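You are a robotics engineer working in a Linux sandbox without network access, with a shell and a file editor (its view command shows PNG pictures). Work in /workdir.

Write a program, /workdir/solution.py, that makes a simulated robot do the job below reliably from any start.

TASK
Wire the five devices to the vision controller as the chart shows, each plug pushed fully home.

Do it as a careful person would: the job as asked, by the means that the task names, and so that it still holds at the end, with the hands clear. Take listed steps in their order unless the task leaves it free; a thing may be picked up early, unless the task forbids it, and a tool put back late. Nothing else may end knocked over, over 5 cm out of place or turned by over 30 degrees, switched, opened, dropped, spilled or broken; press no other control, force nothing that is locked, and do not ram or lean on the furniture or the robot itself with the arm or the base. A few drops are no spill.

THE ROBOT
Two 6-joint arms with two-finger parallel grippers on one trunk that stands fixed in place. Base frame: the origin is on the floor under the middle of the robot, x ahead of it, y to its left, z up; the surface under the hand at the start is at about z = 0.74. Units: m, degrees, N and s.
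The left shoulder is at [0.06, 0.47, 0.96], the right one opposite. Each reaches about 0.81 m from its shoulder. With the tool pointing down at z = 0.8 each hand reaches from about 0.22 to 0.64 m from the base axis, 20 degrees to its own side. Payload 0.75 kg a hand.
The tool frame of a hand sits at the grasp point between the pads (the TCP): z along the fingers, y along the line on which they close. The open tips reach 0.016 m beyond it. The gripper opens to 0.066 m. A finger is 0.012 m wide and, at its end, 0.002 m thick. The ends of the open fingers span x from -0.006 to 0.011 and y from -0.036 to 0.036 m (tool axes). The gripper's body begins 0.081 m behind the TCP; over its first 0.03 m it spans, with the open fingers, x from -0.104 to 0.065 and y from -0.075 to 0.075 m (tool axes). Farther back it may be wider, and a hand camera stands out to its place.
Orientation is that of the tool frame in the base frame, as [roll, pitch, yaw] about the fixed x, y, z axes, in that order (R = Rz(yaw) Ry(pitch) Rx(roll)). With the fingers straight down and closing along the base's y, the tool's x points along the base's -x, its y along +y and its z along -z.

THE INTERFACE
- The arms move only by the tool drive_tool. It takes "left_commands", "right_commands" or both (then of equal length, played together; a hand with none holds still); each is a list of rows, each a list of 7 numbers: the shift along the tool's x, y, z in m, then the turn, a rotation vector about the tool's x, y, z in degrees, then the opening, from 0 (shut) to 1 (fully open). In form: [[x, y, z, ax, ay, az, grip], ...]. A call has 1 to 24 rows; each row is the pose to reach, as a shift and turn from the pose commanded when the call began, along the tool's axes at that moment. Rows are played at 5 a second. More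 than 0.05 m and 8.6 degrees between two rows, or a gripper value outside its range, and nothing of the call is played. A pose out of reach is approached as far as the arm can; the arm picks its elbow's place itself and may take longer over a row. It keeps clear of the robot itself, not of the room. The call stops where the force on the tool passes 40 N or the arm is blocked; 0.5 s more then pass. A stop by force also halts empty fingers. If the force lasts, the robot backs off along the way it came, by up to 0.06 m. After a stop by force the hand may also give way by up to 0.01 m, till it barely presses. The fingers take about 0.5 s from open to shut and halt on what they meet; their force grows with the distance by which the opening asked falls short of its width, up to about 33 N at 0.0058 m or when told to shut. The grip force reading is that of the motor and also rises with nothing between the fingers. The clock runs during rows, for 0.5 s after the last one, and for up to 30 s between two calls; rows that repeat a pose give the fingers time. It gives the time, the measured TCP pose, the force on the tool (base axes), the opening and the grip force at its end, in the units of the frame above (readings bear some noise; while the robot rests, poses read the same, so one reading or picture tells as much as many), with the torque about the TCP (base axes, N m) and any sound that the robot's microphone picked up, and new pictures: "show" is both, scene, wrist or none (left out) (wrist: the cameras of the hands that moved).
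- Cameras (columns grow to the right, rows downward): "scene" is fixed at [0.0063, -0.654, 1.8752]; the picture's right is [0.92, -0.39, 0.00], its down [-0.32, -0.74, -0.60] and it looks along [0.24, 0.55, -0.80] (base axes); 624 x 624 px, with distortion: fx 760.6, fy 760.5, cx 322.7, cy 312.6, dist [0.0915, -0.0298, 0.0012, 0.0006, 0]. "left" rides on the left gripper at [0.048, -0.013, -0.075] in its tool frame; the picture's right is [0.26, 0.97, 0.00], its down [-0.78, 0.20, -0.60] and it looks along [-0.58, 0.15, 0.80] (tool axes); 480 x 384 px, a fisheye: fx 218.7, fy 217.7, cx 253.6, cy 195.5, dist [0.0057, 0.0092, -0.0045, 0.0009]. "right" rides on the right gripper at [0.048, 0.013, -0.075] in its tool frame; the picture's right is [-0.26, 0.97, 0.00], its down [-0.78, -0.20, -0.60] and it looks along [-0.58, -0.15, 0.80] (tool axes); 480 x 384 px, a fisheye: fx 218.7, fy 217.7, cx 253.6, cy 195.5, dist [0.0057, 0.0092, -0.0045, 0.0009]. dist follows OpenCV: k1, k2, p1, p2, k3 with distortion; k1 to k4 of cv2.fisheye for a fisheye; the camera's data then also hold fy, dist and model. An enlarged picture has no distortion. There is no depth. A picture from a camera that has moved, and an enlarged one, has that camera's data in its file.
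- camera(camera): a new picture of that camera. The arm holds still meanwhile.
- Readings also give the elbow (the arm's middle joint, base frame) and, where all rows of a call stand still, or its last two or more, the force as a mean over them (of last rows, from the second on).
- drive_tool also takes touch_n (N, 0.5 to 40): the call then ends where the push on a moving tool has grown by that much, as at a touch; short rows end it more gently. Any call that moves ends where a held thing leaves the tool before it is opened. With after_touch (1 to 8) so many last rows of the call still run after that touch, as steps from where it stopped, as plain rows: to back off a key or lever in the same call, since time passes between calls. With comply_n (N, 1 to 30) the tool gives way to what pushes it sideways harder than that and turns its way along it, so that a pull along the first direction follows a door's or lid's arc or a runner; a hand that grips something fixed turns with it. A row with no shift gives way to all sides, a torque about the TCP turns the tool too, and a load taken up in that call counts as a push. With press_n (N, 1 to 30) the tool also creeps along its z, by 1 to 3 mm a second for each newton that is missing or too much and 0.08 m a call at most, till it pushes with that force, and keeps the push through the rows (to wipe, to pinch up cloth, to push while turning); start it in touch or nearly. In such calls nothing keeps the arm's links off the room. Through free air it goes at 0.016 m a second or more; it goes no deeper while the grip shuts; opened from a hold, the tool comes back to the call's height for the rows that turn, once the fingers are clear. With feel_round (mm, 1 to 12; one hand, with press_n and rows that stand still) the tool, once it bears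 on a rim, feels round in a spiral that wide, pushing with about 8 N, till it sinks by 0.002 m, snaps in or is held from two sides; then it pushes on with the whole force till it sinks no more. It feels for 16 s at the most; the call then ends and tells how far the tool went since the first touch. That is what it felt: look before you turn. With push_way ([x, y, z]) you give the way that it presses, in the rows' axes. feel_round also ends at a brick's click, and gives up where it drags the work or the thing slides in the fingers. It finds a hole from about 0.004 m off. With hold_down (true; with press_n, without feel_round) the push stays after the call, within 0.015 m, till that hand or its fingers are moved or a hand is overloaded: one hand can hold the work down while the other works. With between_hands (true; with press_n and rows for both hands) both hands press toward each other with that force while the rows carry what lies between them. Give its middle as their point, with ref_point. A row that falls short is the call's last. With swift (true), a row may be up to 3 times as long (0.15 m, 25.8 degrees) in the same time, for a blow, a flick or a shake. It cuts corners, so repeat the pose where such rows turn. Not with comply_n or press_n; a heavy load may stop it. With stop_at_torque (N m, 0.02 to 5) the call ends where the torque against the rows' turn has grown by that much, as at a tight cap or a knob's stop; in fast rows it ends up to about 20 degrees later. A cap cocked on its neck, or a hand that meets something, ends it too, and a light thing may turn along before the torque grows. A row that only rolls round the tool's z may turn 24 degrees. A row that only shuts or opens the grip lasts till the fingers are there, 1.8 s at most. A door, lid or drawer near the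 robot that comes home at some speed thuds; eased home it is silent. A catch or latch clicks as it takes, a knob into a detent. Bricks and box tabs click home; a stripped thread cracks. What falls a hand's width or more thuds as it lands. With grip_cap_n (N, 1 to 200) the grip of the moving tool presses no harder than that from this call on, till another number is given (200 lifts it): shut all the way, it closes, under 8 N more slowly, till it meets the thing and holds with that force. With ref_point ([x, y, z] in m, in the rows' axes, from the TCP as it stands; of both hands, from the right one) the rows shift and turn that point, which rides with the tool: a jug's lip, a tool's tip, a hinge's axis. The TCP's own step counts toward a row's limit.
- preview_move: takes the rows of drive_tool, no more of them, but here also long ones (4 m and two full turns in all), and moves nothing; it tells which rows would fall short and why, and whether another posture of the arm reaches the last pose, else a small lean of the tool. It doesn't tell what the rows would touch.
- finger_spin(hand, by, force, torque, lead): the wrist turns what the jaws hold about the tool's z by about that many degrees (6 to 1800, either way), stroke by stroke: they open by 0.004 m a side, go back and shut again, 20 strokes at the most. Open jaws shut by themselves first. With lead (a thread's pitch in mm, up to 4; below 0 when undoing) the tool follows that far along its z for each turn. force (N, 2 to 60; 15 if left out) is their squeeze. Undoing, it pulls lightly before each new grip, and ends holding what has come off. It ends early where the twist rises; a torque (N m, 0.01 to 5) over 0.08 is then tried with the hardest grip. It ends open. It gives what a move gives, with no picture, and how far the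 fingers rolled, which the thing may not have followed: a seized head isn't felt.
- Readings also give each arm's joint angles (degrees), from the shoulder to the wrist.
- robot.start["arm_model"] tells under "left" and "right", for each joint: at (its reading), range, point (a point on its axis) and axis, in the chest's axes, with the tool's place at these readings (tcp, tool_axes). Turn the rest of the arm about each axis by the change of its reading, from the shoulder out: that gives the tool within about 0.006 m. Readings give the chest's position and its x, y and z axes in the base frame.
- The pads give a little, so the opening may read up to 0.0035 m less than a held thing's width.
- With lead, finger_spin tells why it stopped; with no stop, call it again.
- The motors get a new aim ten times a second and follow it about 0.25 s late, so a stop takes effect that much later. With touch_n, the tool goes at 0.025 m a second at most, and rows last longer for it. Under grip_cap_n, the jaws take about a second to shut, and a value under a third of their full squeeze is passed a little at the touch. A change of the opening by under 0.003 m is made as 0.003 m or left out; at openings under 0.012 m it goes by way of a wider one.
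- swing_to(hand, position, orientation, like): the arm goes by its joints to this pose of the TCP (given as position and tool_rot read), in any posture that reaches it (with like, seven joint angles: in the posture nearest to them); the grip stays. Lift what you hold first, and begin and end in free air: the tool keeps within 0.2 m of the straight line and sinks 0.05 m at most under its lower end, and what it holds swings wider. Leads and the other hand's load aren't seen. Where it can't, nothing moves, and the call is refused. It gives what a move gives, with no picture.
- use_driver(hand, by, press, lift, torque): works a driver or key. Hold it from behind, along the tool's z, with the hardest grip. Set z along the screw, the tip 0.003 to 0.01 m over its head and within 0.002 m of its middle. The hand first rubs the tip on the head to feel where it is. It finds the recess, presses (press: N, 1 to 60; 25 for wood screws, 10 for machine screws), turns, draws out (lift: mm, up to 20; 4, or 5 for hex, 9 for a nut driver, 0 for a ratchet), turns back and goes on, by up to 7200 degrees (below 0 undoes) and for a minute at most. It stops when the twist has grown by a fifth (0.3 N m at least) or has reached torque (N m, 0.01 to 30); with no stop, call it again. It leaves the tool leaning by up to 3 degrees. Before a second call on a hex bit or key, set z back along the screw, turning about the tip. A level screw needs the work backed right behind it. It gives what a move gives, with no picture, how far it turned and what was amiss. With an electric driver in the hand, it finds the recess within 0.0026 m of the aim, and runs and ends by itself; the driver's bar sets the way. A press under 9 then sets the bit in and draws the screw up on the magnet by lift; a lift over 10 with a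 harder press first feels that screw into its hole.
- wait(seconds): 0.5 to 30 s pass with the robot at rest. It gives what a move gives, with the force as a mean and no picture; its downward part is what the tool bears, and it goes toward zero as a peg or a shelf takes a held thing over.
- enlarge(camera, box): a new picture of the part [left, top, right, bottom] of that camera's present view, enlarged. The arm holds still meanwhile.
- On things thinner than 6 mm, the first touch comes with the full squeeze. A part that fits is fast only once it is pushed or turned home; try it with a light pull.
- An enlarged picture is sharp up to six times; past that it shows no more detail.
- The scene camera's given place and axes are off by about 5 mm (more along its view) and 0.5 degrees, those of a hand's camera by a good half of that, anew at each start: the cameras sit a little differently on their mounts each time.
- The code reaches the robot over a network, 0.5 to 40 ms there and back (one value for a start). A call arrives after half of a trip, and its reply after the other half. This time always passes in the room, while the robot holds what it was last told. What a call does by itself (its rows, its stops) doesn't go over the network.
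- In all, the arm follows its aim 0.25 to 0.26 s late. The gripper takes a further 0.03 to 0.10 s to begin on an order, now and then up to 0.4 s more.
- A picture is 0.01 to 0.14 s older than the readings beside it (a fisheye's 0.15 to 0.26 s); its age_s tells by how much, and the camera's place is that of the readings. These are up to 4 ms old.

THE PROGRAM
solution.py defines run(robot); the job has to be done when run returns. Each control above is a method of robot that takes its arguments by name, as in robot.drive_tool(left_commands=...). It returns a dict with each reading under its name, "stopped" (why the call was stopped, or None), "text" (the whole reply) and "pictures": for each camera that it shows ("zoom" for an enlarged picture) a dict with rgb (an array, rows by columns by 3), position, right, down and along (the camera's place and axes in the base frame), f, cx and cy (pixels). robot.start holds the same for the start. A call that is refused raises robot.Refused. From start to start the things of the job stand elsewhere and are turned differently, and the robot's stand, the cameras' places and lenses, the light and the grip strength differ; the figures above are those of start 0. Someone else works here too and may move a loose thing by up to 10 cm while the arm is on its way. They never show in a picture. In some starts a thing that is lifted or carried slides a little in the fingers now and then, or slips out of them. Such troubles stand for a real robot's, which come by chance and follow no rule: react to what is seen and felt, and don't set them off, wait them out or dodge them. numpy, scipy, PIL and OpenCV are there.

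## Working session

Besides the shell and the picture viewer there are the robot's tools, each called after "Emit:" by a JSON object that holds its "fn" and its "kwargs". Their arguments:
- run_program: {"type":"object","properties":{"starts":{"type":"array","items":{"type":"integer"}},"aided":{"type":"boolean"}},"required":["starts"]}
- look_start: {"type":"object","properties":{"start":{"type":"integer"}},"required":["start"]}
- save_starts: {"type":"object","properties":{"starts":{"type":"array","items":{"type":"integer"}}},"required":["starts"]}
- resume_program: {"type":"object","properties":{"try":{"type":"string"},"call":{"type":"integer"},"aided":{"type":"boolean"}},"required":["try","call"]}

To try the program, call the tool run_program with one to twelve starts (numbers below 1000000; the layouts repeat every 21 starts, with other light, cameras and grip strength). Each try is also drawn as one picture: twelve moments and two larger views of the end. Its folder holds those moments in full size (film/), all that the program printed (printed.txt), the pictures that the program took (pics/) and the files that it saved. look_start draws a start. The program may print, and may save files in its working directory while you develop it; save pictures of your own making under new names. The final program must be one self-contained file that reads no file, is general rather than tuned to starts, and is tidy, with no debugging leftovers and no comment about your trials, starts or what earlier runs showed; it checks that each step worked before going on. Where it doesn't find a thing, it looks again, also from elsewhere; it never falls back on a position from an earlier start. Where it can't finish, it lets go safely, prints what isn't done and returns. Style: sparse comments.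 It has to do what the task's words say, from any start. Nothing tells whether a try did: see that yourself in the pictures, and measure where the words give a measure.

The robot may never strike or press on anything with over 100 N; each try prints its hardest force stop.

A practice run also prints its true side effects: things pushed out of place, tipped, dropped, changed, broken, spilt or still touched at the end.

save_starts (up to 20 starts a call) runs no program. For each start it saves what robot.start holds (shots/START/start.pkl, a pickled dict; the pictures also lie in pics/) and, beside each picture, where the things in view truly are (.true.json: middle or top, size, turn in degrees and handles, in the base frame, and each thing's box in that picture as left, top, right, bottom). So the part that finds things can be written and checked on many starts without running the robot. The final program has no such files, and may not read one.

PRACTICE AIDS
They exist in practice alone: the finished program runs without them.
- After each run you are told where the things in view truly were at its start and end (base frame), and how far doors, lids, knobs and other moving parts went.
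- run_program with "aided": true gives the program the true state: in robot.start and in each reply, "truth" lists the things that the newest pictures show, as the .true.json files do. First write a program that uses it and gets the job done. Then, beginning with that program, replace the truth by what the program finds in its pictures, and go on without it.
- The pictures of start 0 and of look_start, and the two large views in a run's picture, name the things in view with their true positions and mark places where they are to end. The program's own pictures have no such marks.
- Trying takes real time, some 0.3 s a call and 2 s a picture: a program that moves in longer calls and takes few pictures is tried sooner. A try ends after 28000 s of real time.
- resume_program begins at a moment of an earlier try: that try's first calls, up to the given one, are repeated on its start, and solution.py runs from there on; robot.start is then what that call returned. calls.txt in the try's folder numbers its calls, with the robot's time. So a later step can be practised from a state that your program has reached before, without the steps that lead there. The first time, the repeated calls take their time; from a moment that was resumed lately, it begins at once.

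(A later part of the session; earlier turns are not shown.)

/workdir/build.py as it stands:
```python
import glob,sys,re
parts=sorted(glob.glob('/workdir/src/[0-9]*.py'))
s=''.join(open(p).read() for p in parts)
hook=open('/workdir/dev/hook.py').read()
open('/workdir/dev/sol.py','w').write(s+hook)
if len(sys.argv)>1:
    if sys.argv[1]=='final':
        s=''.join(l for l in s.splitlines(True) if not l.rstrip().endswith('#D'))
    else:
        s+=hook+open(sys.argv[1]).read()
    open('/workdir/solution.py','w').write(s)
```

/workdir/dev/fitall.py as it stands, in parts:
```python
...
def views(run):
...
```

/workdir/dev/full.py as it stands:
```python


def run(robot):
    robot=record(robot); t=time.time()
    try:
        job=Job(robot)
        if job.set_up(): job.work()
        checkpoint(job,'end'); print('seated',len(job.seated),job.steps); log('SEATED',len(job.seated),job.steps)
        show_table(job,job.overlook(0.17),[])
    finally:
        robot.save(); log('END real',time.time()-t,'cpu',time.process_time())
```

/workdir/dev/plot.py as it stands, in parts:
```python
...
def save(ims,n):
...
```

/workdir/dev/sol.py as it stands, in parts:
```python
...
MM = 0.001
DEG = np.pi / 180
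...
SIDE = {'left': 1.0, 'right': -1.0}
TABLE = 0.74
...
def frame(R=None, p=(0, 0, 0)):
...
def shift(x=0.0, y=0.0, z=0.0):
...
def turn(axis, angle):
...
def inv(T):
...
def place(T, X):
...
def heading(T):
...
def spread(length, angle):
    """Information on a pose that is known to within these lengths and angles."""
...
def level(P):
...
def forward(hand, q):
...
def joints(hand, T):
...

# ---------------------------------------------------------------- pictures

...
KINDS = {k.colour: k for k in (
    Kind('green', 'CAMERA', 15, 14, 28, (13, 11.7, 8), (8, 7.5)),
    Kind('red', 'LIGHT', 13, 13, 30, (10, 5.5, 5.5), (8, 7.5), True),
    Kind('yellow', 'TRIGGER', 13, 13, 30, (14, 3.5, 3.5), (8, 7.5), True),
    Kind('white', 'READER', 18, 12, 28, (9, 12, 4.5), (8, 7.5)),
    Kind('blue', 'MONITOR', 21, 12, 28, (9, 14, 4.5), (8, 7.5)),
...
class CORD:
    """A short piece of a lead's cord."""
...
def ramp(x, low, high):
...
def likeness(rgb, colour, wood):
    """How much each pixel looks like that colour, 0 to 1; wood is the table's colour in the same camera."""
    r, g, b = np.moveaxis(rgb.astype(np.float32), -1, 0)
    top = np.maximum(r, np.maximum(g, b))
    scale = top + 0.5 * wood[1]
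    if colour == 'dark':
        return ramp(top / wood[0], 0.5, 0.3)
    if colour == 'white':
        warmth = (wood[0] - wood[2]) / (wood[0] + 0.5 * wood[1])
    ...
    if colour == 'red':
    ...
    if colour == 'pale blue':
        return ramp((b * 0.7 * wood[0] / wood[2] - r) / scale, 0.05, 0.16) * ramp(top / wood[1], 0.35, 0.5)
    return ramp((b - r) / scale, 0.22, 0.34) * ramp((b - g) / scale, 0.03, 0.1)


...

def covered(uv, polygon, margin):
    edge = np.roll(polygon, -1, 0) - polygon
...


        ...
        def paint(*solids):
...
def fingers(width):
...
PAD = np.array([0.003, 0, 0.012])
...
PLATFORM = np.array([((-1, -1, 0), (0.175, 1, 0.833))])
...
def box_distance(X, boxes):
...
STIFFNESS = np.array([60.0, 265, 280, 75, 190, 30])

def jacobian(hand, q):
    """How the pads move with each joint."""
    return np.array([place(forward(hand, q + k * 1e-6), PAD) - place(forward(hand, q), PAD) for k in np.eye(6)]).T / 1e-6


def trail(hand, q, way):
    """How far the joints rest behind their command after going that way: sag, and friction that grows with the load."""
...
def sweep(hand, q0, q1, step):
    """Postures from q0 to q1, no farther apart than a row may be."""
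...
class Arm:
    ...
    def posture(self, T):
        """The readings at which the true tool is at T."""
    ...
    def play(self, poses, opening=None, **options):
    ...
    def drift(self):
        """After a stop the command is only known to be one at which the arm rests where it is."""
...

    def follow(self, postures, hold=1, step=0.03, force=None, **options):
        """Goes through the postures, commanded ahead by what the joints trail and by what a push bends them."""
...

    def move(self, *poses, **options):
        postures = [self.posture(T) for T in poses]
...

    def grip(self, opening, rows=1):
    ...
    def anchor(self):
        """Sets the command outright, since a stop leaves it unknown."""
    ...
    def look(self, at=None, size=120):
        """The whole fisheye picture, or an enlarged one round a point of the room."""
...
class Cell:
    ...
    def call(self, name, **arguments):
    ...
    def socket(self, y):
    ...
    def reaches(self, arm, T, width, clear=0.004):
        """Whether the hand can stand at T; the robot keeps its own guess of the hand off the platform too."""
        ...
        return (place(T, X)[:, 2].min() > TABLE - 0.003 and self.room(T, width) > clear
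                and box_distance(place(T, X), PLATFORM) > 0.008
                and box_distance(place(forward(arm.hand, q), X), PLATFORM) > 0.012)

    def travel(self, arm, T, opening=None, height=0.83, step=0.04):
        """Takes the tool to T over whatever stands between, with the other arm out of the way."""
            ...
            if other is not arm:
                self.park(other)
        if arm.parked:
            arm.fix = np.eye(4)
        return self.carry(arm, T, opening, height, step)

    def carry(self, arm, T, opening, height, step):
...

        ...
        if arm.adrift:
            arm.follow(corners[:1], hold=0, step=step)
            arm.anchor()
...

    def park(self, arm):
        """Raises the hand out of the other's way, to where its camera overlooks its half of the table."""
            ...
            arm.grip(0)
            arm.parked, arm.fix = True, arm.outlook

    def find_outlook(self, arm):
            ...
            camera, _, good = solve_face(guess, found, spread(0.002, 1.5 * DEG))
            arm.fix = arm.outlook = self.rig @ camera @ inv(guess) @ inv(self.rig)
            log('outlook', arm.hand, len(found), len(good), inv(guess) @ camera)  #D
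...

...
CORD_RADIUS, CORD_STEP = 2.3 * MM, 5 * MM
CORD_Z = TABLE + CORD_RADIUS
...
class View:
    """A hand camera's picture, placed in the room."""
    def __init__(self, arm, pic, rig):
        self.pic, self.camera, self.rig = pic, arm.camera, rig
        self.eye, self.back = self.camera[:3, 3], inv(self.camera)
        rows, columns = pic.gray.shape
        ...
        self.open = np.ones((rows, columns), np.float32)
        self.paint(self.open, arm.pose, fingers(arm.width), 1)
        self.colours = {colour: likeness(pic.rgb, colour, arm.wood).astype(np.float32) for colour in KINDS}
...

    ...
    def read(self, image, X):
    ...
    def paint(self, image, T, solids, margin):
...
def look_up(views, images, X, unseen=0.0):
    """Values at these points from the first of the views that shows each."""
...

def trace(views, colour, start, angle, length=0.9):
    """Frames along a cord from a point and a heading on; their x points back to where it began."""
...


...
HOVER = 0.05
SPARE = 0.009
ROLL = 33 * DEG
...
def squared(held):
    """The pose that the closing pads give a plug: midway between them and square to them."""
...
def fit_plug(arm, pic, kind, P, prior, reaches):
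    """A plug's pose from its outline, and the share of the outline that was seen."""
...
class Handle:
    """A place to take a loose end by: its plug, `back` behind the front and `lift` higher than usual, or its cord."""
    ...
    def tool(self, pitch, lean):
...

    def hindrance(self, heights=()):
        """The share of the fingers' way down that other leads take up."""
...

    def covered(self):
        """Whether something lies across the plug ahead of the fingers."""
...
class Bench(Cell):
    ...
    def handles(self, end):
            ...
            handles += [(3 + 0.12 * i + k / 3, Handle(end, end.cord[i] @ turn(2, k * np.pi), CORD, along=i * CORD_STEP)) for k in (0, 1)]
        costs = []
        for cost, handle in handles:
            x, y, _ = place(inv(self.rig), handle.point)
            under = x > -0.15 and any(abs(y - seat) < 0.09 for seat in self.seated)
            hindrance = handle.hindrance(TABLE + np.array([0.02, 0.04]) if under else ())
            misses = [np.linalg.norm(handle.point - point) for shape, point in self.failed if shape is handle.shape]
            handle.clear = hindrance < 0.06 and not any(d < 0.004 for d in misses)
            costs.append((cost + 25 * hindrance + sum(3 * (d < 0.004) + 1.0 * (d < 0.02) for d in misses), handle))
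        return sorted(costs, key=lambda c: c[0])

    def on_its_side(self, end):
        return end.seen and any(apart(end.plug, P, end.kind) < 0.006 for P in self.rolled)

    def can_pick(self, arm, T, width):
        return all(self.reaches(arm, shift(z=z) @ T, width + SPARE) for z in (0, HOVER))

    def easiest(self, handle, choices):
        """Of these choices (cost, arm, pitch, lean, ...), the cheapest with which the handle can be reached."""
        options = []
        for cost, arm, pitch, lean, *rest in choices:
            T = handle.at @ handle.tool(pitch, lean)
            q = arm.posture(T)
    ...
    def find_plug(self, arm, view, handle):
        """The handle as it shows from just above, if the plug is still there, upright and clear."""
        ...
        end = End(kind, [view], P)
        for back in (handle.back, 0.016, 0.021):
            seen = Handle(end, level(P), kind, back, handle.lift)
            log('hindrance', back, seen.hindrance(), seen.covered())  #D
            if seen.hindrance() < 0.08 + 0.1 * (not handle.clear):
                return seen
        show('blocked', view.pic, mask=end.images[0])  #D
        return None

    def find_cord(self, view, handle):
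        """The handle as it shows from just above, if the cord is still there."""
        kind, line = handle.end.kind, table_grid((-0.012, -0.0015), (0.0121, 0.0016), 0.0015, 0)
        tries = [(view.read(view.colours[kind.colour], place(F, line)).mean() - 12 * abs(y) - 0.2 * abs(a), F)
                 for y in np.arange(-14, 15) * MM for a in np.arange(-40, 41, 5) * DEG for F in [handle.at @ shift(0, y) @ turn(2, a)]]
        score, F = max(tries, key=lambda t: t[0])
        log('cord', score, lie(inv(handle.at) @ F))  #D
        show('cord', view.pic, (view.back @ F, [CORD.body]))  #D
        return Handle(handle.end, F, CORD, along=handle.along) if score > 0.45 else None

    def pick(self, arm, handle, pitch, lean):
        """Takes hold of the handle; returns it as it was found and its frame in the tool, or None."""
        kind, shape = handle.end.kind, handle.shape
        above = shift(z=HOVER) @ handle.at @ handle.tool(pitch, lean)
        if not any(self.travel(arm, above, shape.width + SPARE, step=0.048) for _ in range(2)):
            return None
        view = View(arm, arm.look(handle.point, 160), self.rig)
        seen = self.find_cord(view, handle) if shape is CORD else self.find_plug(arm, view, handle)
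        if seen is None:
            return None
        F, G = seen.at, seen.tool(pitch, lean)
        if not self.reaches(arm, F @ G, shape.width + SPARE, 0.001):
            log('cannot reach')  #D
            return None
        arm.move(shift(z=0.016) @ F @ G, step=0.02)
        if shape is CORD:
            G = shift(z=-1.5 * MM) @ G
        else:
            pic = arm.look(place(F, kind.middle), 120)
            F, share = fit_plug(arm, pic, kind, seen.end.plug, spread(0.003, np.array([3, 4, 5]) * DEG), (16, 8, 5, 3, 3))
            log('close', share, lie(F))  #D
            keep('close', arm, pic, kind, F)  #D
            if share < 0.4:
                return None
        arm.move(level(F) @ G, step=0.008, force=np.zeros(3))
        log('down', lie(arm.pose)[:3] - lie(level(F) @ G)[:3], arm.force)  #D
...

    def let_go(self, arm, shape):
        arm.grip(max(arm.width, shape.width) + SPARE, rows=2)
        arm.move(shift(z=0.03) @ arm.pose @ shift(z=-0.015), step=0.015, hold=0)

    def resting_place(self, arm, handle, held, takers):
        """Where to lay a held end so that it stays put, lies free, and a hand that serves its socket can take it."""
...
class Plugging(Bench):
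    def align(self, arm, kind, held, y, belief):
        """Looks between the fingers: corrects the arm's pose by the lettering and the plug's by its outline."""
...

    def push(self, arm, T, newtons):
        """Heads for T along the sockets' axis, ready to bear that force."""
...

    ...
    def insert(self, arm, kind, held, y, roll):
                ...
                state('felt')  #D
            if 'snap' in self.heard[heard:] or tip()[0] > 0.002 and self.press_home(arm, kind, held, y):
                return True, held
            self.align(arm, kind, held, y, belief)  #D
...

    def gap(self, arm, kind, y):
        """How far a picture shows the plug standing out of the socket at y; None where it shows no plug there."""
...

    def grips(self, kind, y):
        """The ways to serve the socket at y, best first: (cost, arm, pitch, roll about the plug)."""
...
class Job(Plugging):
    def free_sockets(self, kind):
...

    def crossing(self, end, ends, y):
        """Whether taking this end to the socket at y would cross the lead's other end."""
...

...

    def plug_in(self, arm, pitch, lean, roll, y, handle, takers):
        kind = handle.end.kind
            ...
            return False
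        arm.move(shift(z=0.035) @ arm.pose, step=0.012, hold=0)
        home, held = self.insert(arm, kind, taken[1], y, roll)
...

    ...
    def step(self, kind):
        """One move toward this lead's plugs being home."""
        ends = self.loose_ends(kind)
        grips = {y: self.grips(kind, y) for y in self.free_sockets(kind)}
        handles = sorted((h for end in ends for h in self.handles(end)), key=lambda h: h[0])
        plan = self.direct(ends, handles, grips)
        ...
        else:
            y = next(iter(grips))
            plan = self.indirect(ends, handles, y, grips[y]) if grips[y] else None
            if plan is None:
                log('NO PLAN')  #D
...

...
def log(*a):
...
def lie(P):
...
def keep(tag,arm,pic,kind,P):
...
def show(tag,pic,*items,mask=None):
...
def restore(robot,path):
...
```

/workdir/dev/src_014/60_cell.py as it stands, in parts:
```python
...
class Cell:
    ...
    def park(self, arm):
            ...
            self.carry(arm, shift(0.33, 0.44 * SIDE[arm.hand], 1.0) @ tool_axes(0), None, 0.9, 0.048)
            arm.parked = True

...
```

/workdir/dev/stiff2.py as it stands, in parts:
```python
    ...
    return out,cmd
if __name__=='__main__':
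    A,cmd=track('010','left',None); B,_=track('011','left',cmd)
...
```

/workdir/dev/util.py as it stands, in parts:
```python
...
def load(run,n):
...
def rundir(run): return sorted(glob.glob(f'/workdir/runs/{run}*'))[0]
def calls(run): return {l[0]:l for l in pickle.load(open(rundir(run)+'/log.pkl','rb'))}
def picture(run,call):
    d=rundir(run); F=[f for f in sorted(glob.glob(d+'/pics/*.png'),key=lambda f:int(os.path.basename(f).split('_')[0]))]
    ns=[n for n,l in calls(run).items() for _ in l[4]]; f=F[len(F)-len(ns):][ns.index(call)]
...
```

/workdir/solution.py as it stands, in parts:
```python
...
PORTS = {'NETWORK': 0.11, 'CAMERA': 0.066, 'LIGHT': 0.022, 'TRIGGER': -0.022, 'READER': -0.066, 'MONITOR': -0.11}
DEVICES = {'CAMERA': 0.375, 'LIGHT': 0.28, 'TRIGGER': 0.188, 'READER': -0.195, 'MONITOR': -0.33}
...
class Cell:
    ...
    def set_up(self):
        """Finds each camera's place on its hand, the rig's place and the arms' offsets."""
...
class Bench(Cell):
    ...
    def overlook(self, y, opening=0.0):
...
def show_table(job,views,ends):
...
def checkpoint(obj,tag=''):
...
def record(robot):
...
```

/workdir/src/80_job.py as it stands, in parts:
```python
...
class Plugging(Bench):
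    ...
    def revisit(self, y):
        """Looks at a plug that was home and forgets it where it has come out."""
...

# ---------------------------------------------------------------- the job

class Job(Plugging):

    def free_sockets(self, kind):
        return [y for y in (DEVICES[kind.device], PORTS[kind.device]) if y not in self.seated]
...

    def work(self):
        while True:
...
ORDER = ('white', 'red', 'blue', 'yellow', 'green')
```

View /workdir/view/a.png

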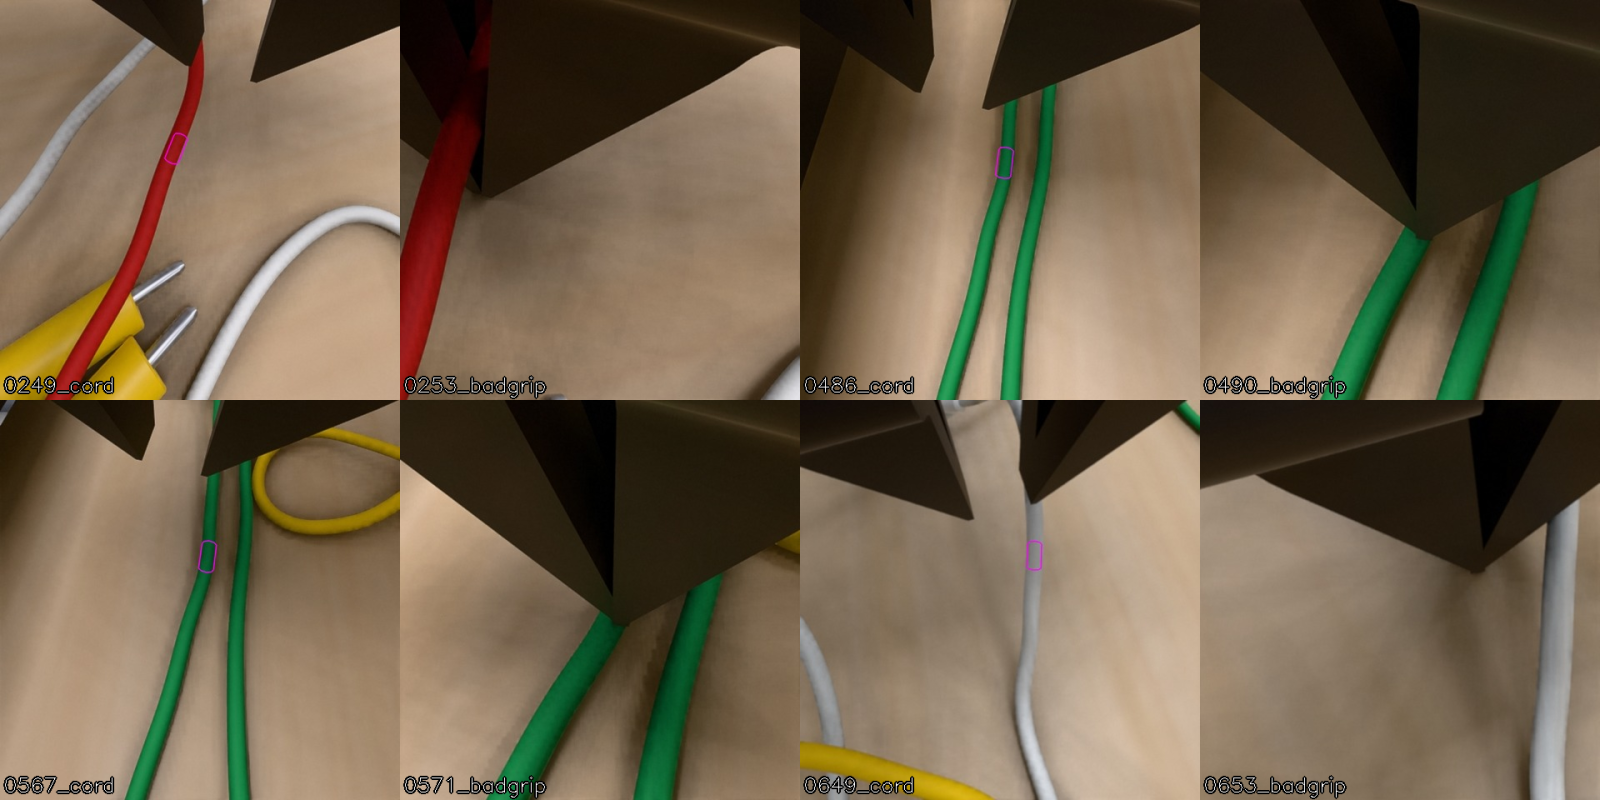

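```bash
cd /workdir && cp -r src dev/src_016 && python3 - <<'E'
import re
def sub(f,a,b,n=1):
    s=open(f).read(); assert s.count(a)>=1,(f,a); open(f,'w').write(s.replace(a,b) if n==0 else s.replace(a,b,n))
sub('src/30_plugs.py',"""        return ramp((b * 0.7 * wood[0] / wood[2] - r) / scale, 0.05, 0.16) * ramp(top / wood[1], 0.35, 0.5)""",
"""        return (ramp((b * 0.7 * wood[0] / wood[2] - r) / scale, 0.05, 0.16) * ramp((b - g) / scale, -0.03, 0.01)
                * ramp(top / wood[1], 0.35, 0.5))""")
# arm
sub('src/50_arm.py','''def jacobian(hand, q):
    """How the pads move with each joint."""
    return np.array([place(forward(hand, q + k * 1e-6), PAD) - place(forward(hand, q), PAD) for k in np.eye(6)]).T / 1e-6''',
'''def jacobian(hand, q, point):
    """How a point of the tool moves with each joint."""
    return np.array([place(forward(hand, q + k * 1e-6), point) - place(forward(hand, q), point) for k in np.eye(6)]).T / 1e-6''')
s=open('src/50_arm.py').read()
a=s.index('    def follow('); b=s.index('    def move(')
s=s[:a]+'''    def follow(self, postures, hold=1, step=0.03, torque=0.0, way=None, learn=0.6, **options):
        """Goes through the postures, commanded ahead by what the joints trail and by what a load bends them."""
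        start = joints(self.hand, self.command)
        corners, last = [self.q if start is None else start], self.q
        self.bias = self.bias * min(1, np.exp(0.2 - np.abs(postures[-1] - last).max() / (15 * DEG)))
        for q in postures:
            going = np.clip((q - last) / (0.03 * DEG), -1, 1) if way is None else way
            corners.append(q + self.bias + trail(self.hand, q, going) + torque / STIFFNESS)
            last = q
        path = [q for a, b in zip(corners, corners[1:]) for q in sweep(self.hand, a, b, step)]
        done = self.play([forward(self.hand, q) for q in path + path[-1:] * hold], **options)
        if done and np.linalg.norm((self.read - forward(self.hand, last))[:3, 3]) < 8 * MM:
            self.bias = np.clip(self.bias + learn * (last - self.q), -DEG, DEG)
        return done

    def run_up(self, start, T):
        """Comes to T from about start with every joint running one way, so that friction acts alike each time."""
        first, goal = self.posture(start), self.posture(T)
        if first is None or goal is None:
            return None
        way = np.where(goal < first, -1, 1)
        first = goal - way * np.maximum(np.abs(goal - first), 0.5 * DEG)
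        self.follow([first, first, goal], step=0.006, learn=0.9)
        return way

'''+s[b:]
open('src/50_arm.py','w').write(s)
sub('src/50_arm.py',"            arm.follow(corners[:1], hold=0, step=step)","",1) if False else None
# cell
sub('src/60_cell.py','''                and box_distance(place(T, X), PLATFORM) > 0.008
                and box_distance(place(forward(arm.hand, q), X), PLATFORM) > 0.012)''','''                and box_distance(place(T, X), PLATFORM) > 0.005 + clear
                and box_distance(place(forward(arm.hand, q), X), PLATFORM) > 0.009 + clear)''')
sub('src/60_cell.py','''                self.park(other)
        if arm.parked:
            arm.fix = np.eye(4)
''','''                self.park(other)
''')
sub('src/60_cell.py',"            arm.parked, arm.fix = True, arm.outlook","            arm.parked = True")
sub('src/60_cell.py',"arm.fix = arm.outlook = self.rig","arm.outlook = self.rig")
sub('src/65_table.py',"        self.pic, self.camera, self.rig = pic, arm.camera, rig\n","        fix = arm.outlook if arm.parked else np.eye(4)\n        self.pic, self.camera, self.rig = pic, fix @ arm.camera, rig\n")
sub('src/65_table.py',"self.paint(self.open, arm.pose, fingers(arm.width), 1)","self.paint(self.open, fix @ arm.pose, fingers(arm.width), 1)")
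s=open('src/65_table.py').read()
a=s.index('def trace(')
s=s[:a]+'''def trace(views, colour, start, angle, length=0.9, beneath=0.0):
    """Frames along a cord from a point and a heading on, for so far beneath other leads; their x points back."""
    turns, ahead = np.arange(-36, 37, 4) * DEG, np.arange(3, 38, 2) * MM
    own, others = [view.colours[colour] for view in views], [np.max(list(view.colours.values()), 0) for view in views]
    points, shown = [np.r_[start[:2], CORD_Z]], 1
    for _ in range(int(length / CORD_STEP)):
        ways = np.c_[np.cos(angle + turns), np.sin(angle + turns), 0 * turns]
        X = points[-1] + ways[:, None] * ahead[:, None]
        seen = look_up(views, own, X)
        score = np.maximum(seen[:, :10].mean(1), 0.6 * seen[:, 9:].mean(1) - 0.5 * turns ** 2)
        hidden = score.max() < 0.25 and (len(points) - shown) * CORD_STEP < beneath
        if hidden:
            score = 0.4 * look_up(views, others, X)[:, :10].mean(1) + score
        score = np.convolve(score, [0.25, 0.5, 0.25], 'same') - 0.25 * turns ** 2
        if score.max() < 0.22:
            break
        weights = np.maximum(score - score.max() + 0.08, 0) * (np.abs(turns - turns[score.argmax()]) < 17 * DEG)
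        angle += weights @ turns / weights.sum()
        points.append(points[-1] + CORD_STEP * np.array([np.cos(angle), np.sin(angle), 0]))
        shown = shown if hidden else len(points)
    ways = [points[max(i - 2, 0)] - points[min(i + 2, shown - 1)] for i in range(shown)]
    return [frame(None, p) @ turn(2, np.arctan2(w[1], w[0])) for p, w in zip(points[1:], ways[1:])]


class End:
    """A loose end of a lead: its plug, or where its cord goes out of sight, and the cord from there on."""

    def __init__(self, kind, views, plug, cord=None):
        self.kind, self.views, self.plug, self.seen = kind, views, plug, cord is None
        if self.seen:
            cord = trace(views, kind.colour, place(plug, [-kind.length - 0.004, 0, 0]), heading(plug) + np.pi, 0.3, 0.1)
        self.cord = cord
        self.images = [view.clutter(self) for view in views]

    def clutter(self, X, unseen=0.0):
        return look_up(self.views, self.images, X, unseen).mean()
'''
open('src/65_table.py','w').write(s)

f='src/70_plugging.py'
s=open(f).read()
a=s.index('    def hindrance('); b=s.index('    def covered(')
s=s[:a]+'''    def hindrance(self, heights):
        """The share of the fingers' way down that other leads take up, which may hang at these heights."""
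        low, high, half = -self.back - 0.008, -self.back + 0.008, self.shape.width / 2
        levels = [(half - MM, TABLE + self.shape.height)] + [(half + 0.007, z) for z in heights]
        if self.lift:
            return max(self.share(low, high, *level) for level in levels)
        strand = any(abs(i * CORD_STEP - self.along) > 0.03 and np.linalg.norm((F[:3, 3] - self.point)[:2]) < half + 0.011
                     for i, F in enumerate(self.end.cord))
        return max(0.15 * strand, *(self.share(low, high, *level) for level in levels + [(half + 0.007, CORD_Z)]))

'''+s[b:]
a=s.index('        costs = []\n'); b=s.index('    def on_its_side(')
s=s[:a]+'''        costs = []
        for cost, handle in handles:
            hindrance = self.hindrance(handle)
            misses = [np.linalg.norm(handle.point - point) for shape, point in self.failed if shape is handle.shape]
            handle.clear = hindrance < 0.06 and not any(d < 0.004 for d in misses)
            costs.append((cost + 40 * hindrance + 2 * (hindrance > 0.06) + sum(3 * (d < 0.004) + 1.0 * (d < 0.02) for d in misses), handle))
        return sorted(costs, key=lambda c: c[0])

    def hindrance(self, handle):
        """How much is in the fingers' way, counting cords that hang down from their sockets."""
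        x, y, _ = place(inv(self.rig), handle.point)
        hanging = 0.045 * ramp(x, -0.19, -0.06) * any(abs(y - seat) < 0.03 - 0.5 * x for seat in self.seated)
        return handle.hindrance(TABLE + np.arange(0.012, hanging, 0.008))

    def is_free(self, handle):
        """Whether to risk this handle; the more tries have failed about there, the less it takes."""
        tries = sum(np.linalg.norm(handle.point - point) < 0.1 for _, point in self.failed)
        log('hindrance', handle.back, self.hindrance(handle), tries)  #D
        return self.hindrance(handle) < 0.08 + 0.02 * max(0, tries - 3)

'''+s[b:]
a=s.index('        for back in (handle.back, 0.016'); b=s.index('    def let_go(')
s=s[:a]+'''        for back in (handle.back, 0.016, 0.021):
            seen = Handle(end, level(P), kind, back, handle.lift)
            if self.is_free(seen):
                return seen
        show('blocked', view.pic, mask=end.images[0])  #D
        return None

    def find_cord(self, views, handle):
        """The handle as it shows from two places just above, if the cord is still there and clear."""
        kind, across = handle.end.kind, np.arange(-4, 4.1, 0.5) * MM
        profile = np.where(np.abs(across) < CORD_RADIUS, 1 / 9, -0.5 / 8)
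        line = np.stack(np.meshgrid(np.arange(-10, 11, 5) * MM, across, 0.0, indexing='ij'), -1).reshape(-1, 3)
        ys, zs = np.meshgrid(np.arange(-20, 20.1, 0.5) * MM, np.arange(-6, 40) * MM)
        spots, best = np.c_[0 * ys.ravel(), ys.ravel(), zs.ravel()], (0.3, None)
        for yaw in np.arange(-40, 41, 5) * DEG:
            X = place(handle.at, spots[:, None] + place(turn(2, yaw), line))
            score = sum(view.read(view.colours[kind.colour], X).reshape(len(spots), 5, -1).mean(1) @ profile for view in views) / 2
            score -= 10 * np.abs(spots[:, 1]) + 3 * np.abs(spots[:, 2]) + 0.2 * abs(yaw)
            if score.max() > best[0] and score.max() > 0.45:
                best = score.max(), handle.at @ frame(None, spots[score.argmax()]) @ turn(2, yaw)
        F = best[1]
        if F is None:
            show('nocord', views[0].pic)  #D
            return None
        log('cord', best[0], lie(inv(handle.at) @ F))  #D
        show('cord', views[0].pic, (views[0].back @ F, [CORD.body]))  #D
        piece = [F @ shift(x) for x in np.arange(-3, 4) * CORD_STEP]
        seen = Handle(End(kind, views[:1], F @ shift(0.2), piece), F, CORD, along=0.015)
        return seen if self.is_free(seen) else None

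    def pick(self, arm, handle, pitch, lean):
        """Takes hold of the handle; returns it as it was found and its frame in the tool, or None."""
        kind, shape = handle.end.kind, handle.shape
        above = shift(z=HOVER) @ handle.at @ handle.tool(pitch, lean)
        if not any(self.travel(arm, above, shape.width + SPARE, step=0.048) for _ in range(2)):
            return None
        view = View(arm, arm.look(handle.point, 160), self.rig)
        if shape is CORD:
            for aside in np.array([0.028, -0.028]) * -SIDE[arm.hand]:
                if self.reaches(arm, above @ shift(0, aside), shape.width + SPARE):
                    arm.move(above @ shift(0, aside))
                    break
            seen = self.find_cord([view, View(arm, arm.look(handle.point, 160), self.rig)], handle)
        else:
            seen = self.find_plug(arm, view, handle)
        if seen is None:
            return None
        F, G = seen.at, seen.tool(pitch, lean)
        if not self.reaches(arm, shift(z=max(0, (handle.at - F)[2, 3])) @ F @ G, shape.width + SPARE, 0):
            log('cannot reach')  #D
            return None
        arm.move(shift(z=0.016) @ F @ G, step=0.02)
        if shape is CORD:
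            G = shift(z=-2 * MM) @ G
        else:
            pic = arm.look(place(F, kind.middle), 120)
            F, share = fit_plug(arm, pic, kind, seen.end.plug, spread(0.003, np.array([3, 4, 5]) * DEG), (16, 8, 5, 3, 3))
            log('close', share, lie(F))  #D
            keep('close', arm, pic, kind, F)  #D
            if share < 0.4:
                return None
        arm.move(level(F) @ G, step=0.008, learn=0)
        log('down', lie(arm.pose)[:3] - lie(level(F) @ G)[:3], arm.force)  #D
        held = squared(inv(arm.pose) @ F)
        if (arm.pose - level(F) @ G)[2, 3] < 0.005:
            arm.grip(0, rows=3)
            log('grip', arm.width * 1000)  #D
            if kind.colour == 'green' and shape is kind and arm.width < kind.width - 1.65 * MM or kind.height - 0.003 < arm.width < kind.width - 0.004 and shape is kind:
                self.rolled.append(handle.end.plug)
                log('ROLLED')  #D
            elif shape.width - 0.0033 < arm.width < shape.width + 0.002:
                return seen, held
        show('badgrip', arm.look(handle.point, 120))  #D
        self.let_go(arm, shape)
        return None

'''+s[b:]
s=s.replace("step=0.008, force=np.zeros(3))","step=0.008, learn=0)").replace("step=0.015, hold=0)","step=0.015, hold=0, learn=0)")
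open(f,'w').write(s)

f='src/80_job.py'
s=open(f).read()
a=s.index('    def push('); b=s.index('    def gap(')
s=s[:a]+'''    def at(self, kind, held, y, roll, depth, up=0.0):
        """The tool's pose with the held plug's tip that deep in the socket at y."""
        return self.socket(y) @ shift(depth - kind.tip, 0, up) @ turn(0, roll) @ inv(held)

    def tip(self, arm, kind, held, y):
        """Where the held plug's tip is in the frame of the socket at y."""
        return place(inv(self.socket(y)) @ arm.pose @ held, [kind.tip, 0, 0])

    def push(self, arm, T, nose, newtons, way=None):
        """Heads for T, ready to bear that force on the nose along the sockets' axis; the waist gives 6.3 N m at most."""
        q = arm.posture(T)
        if q is None:
            return False
        along, across = self.rig[:3, 0] @ jacobian(arm.hand, q, nose), self.rig[:3, 1] @ jacobian(arm.hand, q, nose)
        sideways = (np.clip(newtons * along[0], -6.3, 6.3) - newtons * along[0]) / across[0]
        return arm.follow([q], step=0.012, torque=newtons * along + sideways * across, way=way, learn=0)

    def press_home(self, arm, kind, held, y, roll, way=None):
        """Pushes a plug that has entered its socket harder and harder until it snaps in."""
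        heard, nose = len(self.heard), place(held, [kind.tip / 2, 0, 0])
        for newtons, rock in ((6, 0), (10, 0), (13, 0), (16, 0), (19, 0), (22, 0), (22, 1.5), (22, -1.5), (25, 0), (25, 2), (25, -2), (28, 0)):
            depth = min(self.tip(arm, kind, held, y)[0] + 0.004, kind.tip + MM)
            T = self.socket(y) @ turn(2, rock * DEG) @ inv(self.socket(y)) @ self.at(kind, held, y, roll, depth)
            moved = self.push(arm, T, nose, newtons, way)
            log('push', newtons, lie(inv(self.socket(y)) @ arm.pose @ held @ shift(kind.tip)), arm.force)  #D
            if not moved or self.heard[heard:] or np.linalg.norm(self.tip(arm, kind, held, y)[1:]) > 0.004 or np.linalg.norm(arm.force) > 37:
                break
        arm.move(arm.pose, step=0.02, learn=0)
        log('relax', self.tip(arm, kind, held, y) * 1000, arm.force)  #D
        return 'snap' in self.heard[heard:] or 'click' in self.heard[heard:]

    def insert(self, arm, kind, held, y, roll):
        """Plugs the held plug into the socket at y; returns whether it is home, and the grip on it if not."""
        def at(depth, up=0.0):
            return self.at(kind, held, y, roll, depth, up)

        def tip():
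            return self.tip(arm, kind, held, y)

        def state(tag): log(tag, lie(inv(self.socket(y)) @ arm.pose @ held @ shift(kind.tip)), 'F', arm.force, 'w', arm.width * 1000)  #D
        self.travel(arm, at(-0.035, 0.02), step=0.025)
        held, belief = self.align(arm, kind, held, y, None)
        for attempt in range(4):
            if held is None or not self.reaches(arm, at(kind.tip), kind.width, 0):
                break
            arm.anchor()
            arm.move(at(-0.014, 0.001), step=0.012)
            state('near')  #D
            held, belief = self.align(arm, kind, held, y, belief)
            if held is None:
                break
            way = arm.run_up(at(-0.013), at(-0.005))
            state('at')  #D
            held, belief = self.align(arm, kind, held, y, belief)
            if held is None:
                break
            for _ in range(4):
                if np.linalg.norm(tip()[1:]) > 0.45 * MM:
                    way = arm.run_up(at(-0.011), at(-0.003))
                    state('at')  #D
            heard = len(self.heard)
            for depth, newtons in ((0.001, 0), (0.003, 2), (0.005, 4)):
                if tip()[0] < 0.0025:
                    self.push(arm, at(depth), place(held, [kind.tip, 0, 0]), newtons, way)
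                    state('touch')  #D
            if tip()[0] < 0.002 and np.linalg.norm(tip()[1:]) < 0.003:
                self.call('drive_tool', **{arm.hand + '_commands': [[0] * 7] * 2}, press_n=8, feel_round=3, push_way=held[:3, 0].tolist())
                arm.drift()
                state('felt')  #D
            entered = tip()[0] > 0.002 and np.linalg.norm(tip()[1:]) < 0.003
            if 'snap' in self.heard[heard:] or entered and self.press_home(arm, kind, held, y, roll, way):
                return True, held
            self.align(arm, kind, held, y, belief)  #D
            state('missed')  #D
            arm.move(frame(None, -self.rig[:3, 0] * (max(0, tip()[0]) + 0.004)) @ arm.pose, at(-0.02, 0.002), step=0.008, learn=0)
        return False, held

'''+s[b:]
s=s.replace("self.press_home(arm, kind, held, y)\n","self.press_home(arm, kind, held, y, roll)\n")
a=s.index('    def crossing('); b=s.index('    def plug_in(')
s=s[:a]+'''    def pairing(self, end, ends, y):
        """The cost of taking this end to the socket at y first, by how it would cross, cover or drag the other end."""
        other = next((e.plug for e in ends if e is not end and e.seen), None)
        if other is None:
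            return 0.0
        on_the_left = (inv(end.plug) @ other)[1, 3] < 0
        crossing = on_the_left != (y == max(self.free_sockets(end.kind)))
        return 1.5 * crossing + 1.0 * (other[0, 3] > end.plug[0, 3]) + 10 * max(0, np.linalg.norm((self.socket(y) - other)[:2, 3]) - 0.3)

    def direct(self, ends, handles, grips):
        """The best grasp that serves both to pick a plug up and to plug it in."""
        options = []
        for cost, handle in handles:
            kind = handle.end.kind
            if handle.shape is kind and handle.clear and not handle.lift and handle.back > 0.015 and not handle.covered():
                leans = np.array([0, 10, -10, 20, -20, 30, -30] if kind.round else [0, 8, -8]) * DEG
                for y in grips:
                    extra = cost + self.pairing(handle.end, ends, y)
                    option = self.easiest(handle, [(extra + c + abs(lean) * 6, arm, pitch, lean, roll, y, handle)
                                                   for c, arm, pitch, roll in grips[y][:10] for lean in leans])
                    options += [option] if option else []
        return min(options, key=lambda o: o[0], default=None)

    def indirect(self, ends, handles, grips):
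        """The best grasp with which to move an end to a better place, or to roll a plug upright."""
        best, tried = None, 0
        for cost, handle in handles:
            y = min(grips, key=lambda y: self.pairing(handle.end, ends, y))
            cost += self.pairing(handle.end, ends, y) - 2 * (not handle.end.seen)
            if tried >= 6 or best and cost + 3 > best[0]:
                continue
            rolling = self.on_its_side(handle.end) and handle.along < 0.08
            leans = np.array([ROLL, -ROLL]) if rolling else np.array([0, 10, -10, 20, -20, 30, -30]) * DEG
            pitches = np.array([30, 20, 10, 0, -10, -20]) * DEG
            liked = 25 * DEG if handle.shape is not CORD and not handle.lift else 10 * DEG
            for arm in self.arms.values():
                option = self.easiest(handle, [(cost + 2 * abs(p - liked) + 5 * abs(a) * (not rolling), arm, p, a) for p in pitches for a in leans])
                if option:
                    tried += 1
                    total, _, pitch, lean = option
                    held = inv(handle.tool(pitch, -lean if rolling else lean * (handle.shape is CORD)))
                    price, T = self.resting_place(arm, handle, held, grips[y])
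                    log('option', arm.hand, y, total, price, handle.back, handle.along)  #D
                    if T is not None and (best is None or total + price < best[0]):
                        best = total + price, arm, pitch, lean, handle, shift(z=0.004 * rolling) @ T
        return best

'''+s[b:]
s=s.replace('''        grips = {y: self.grips(kind, y) for y in self.free_sockets(kind)}
''','''        grips = {y: ways for y in self.free_sockets(kind) for ways in [self.grips(kind, y)] if ways}
''').replace('''            y = next(iter(grips))
            plan = self.indirect(ends, handles, y, grips[y]) if grips[y] else None
''','''            plan = self.indirect(ends, handles, grips) if grips else None
''').replace("step=0.012, hold=0)","step=0.012, hold=0, learn=0)")
open(f,'w').write(s)
E
cat > dev/replay.py <<'E'
# replay.py run ck : replans one step offline from the recorded pictures
from util import *
import sol
class Stop(Exception): pass
class Mock:
    Refused=Stop
    def __init__(s,run,n): s.run=run; s.n=n; s.c=calls(run)
    def __getattr__(s,name):
        def g(**kw):
            if name=='enlarge':
                while s.c[s.n+1][1]!='enlarge': s.n+=1
            elif s.c[s.n+1][1]!=name: return dict(stopped=None)
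            s.n+=1; r=dict(s.c[s.n][3])
            if name=='enlarge':
                d=rundir(s.run); F=sorted(glob.glob(d+'/pics/*.png'),key=lambda f:int(os.path.basename(f).split('_')[0]))
                ns=[n for n,l in s.c.items() for _ in l[4]]; f=F[len(F)-len(ns):][ns.index(s.n)]
                j=json.load(open(f[:-3]+'json')); j['rgb']=cv2.imread(f)[...,::-1]; r['pictures']={'zoom':j}
            return r
        return g
def setup(run,ck):
    job=restore(None,rundir(run)+'/ck%04d.pkl'%ck); job.robot=Mock(run,ck)
    for a in job.arms.values(): a.fix=np.eye(4)
    return job
if __name__=='__main__':
    job=setup(sys.argv[1],int(sys.argv[2]))
    def stop(*a,**k): raise Stop
    job.pick=stop; t=time.time()
    try: job.step(KINDS[sys.argv[3]])
    except Stop: pass
    print('cpu',time.time()-t)
E
python3 build.py dev/full.py && cd dev && python3 replay.py 016_start1 382 green; python3 replay.py 016_start0 86 red;  python3 replay.py 016_start0 129 red; python3 replay.py 016_start1 38 white; python3 replay.py 016_start1 215 blue
```

```text
ends green 0.82 0.81 (True, '[207.6 -93.4 100.0]', 60) (True, '[254.0 -100.2 90.0]', 60)
option left 0.066 5.29 1.03 0.016 0
option right 0.066 3.55 1.05 0.016 0
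MOVE green right 4.6 [254.0 -100.2 90.0] (0.016, 0.0) [20.0 10.0] to [300.0 90.0 747.0 0.0 0.0 80.6]
cpu 1.811047077178955
ends red 0.84 0.82 (True, '[409.1 -139.0 70.0]', 60) (True, '[375.1 -114.0 70.0]', 60)
option left 0.022 6.15 1.26 0.016 0
option right 0.022 0.545 1.67 0.016 0
MOVE red right 2.22 [409.1 -139.0 70.0] (0.016, 0.0) [20.0 0.0] to [375.0 90.0 746.5 0.0 0.0 66.5]
cpu 2.30132794380188
ends red 0.80 (True, '[460.5 -141.3 -40.0]', 60)
option left 0.022 6.42 4.53 0 0.135
option right 0.022 6.64 5.37 0 0.135
option left 0.022 6.63 3.22 0 0.145
option right 0.022 6.99 3.92 0 0.145
option left 0.022 8.83 4.53 0 0.135
option right 0.022 6.73 4.81 0 0.135
MOVE red left 9.85 [338.9 -5.5 -67.7] cord 0.145 [10.0 0.0] to [324.2 166.7 742.3 0.0 0.0 44.1]
cpu 1.7690913677215576
ends white 0.84 0.57 (True, '[458.6 65.9 -100.0]', 50) (True, '[500.6 62.7 -100.0]', 60)
option left -0.195 2.14 1.75 0.016 0
option right -0.195 5.59 1.16 0.016 0
MOVE white left 3.89 [458.6 65.9 -100.0] (0.016, 0.0) [20.0 10.0] to [390.0 -90.0 746.0 0.0 0.0 -89.9]
cpu 4.101083278656006
ends blue 0.84 0.80 (True, '[289.6 124.8 -100.0]', 60) (True, '[313.2 134.4 -110.0]', 60)
option left -0.11 1.58 1.41 0.021 0
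MOVE blue left 2.99 [313.2 134.4 -110.0] (0.021, 0.0) [30.0 0.0] to [330.0 -105.0 746.0 0.0 0.0 -77.3]
cpu 1.6465034484863281
```

```bash
cd /workdir && python3 - <<'E'
f='src/80_job.py'
s=open(f).read()
a=s.index('    def work(self):')
s=s[:a]+'''    def stand_down(self):
        """Lays down whatever a hand still holds and raises both hands."""
        for arm in self.arms.values():
            if arm.opening == 0 and arm.width > 0.002:
                x, _, z = place(arm.pose, PAD)
                back = shift(min(0, self.rig[0, 3] - 0.1 - x)) @ arm.pose
                arm.move(back, shift(z=TABLE + 0.01 - z) @ back, step=0.012, learn=0)
                arm.grip(arm.width + SPARE, rows=2)
            self.park(arm)

    def check_all(self):
        self.heard = ''
        for y in sorted(self.seated):
            self.revisit(y)

    def work(self):
        checked = False
        while True:
            pending = [KINDS[c] for c in ORDER if self.free_sockets(KINDS[c]) and self.steps[c] < 16]
            if 'pop' in self.heard or not pending and not checked:
                self.check_all()
                checked = True
            elif pending:
                kind, checked = min(pending, key=lambda k: self.steps[k.colour] // 8), False
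                checkpoint(self, kind.colour)  #D
                self.steps[kind.colour] += 1
                try:
                    self.step(kind)
                except self.robot.Refused as refusal:
                    print('Refused:', refusal)
                    self.stand_down()
            else:
                break

    def undone(self):
        return [f'{kind.colour} lead to the {name} {kind.device} socket' for kind in KINDS.values()
                for name, sockets in (("device's", DEVICES), ("controller's", PORTS)) if sockets[kind.device] not in self.seated]


def run(robot):
    job = Job(robot)
    try:
        if job.set_up():
            job.work()
    finally:
        job.stand_down()
        print('Not done: ' + '; '.join(job.undone()) if job.undone() else 'All ten plugs are home.')
        log('SEATED', len(job.seated), job.steps)  #D
        checkpoint(job, 'end')  #D
        show_table(job, job.overlook(0.17), [])  #D
'''
s=s.replace("# ---------------------------------------------------------------- the job\n","# ---------------------------------------------------------------- the job\n\nORDER = ('white', 'red', 'blue', 'yellow', 'green')\n\n")
open(f,'w').write(s)
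open('dev/full.py','w').write('''

main=run
def run(robot):
    robot=record(robot); t=time.time()
    try: main(robot)
    finally:
        robot.save(); log('END real',time.time()-t,'cpu',time.process_time())
''')
E
python3 build.py dev/full.py && python3 -m pyflakes solution.py 2>/dev/null | head
```

```text
(no output)
```

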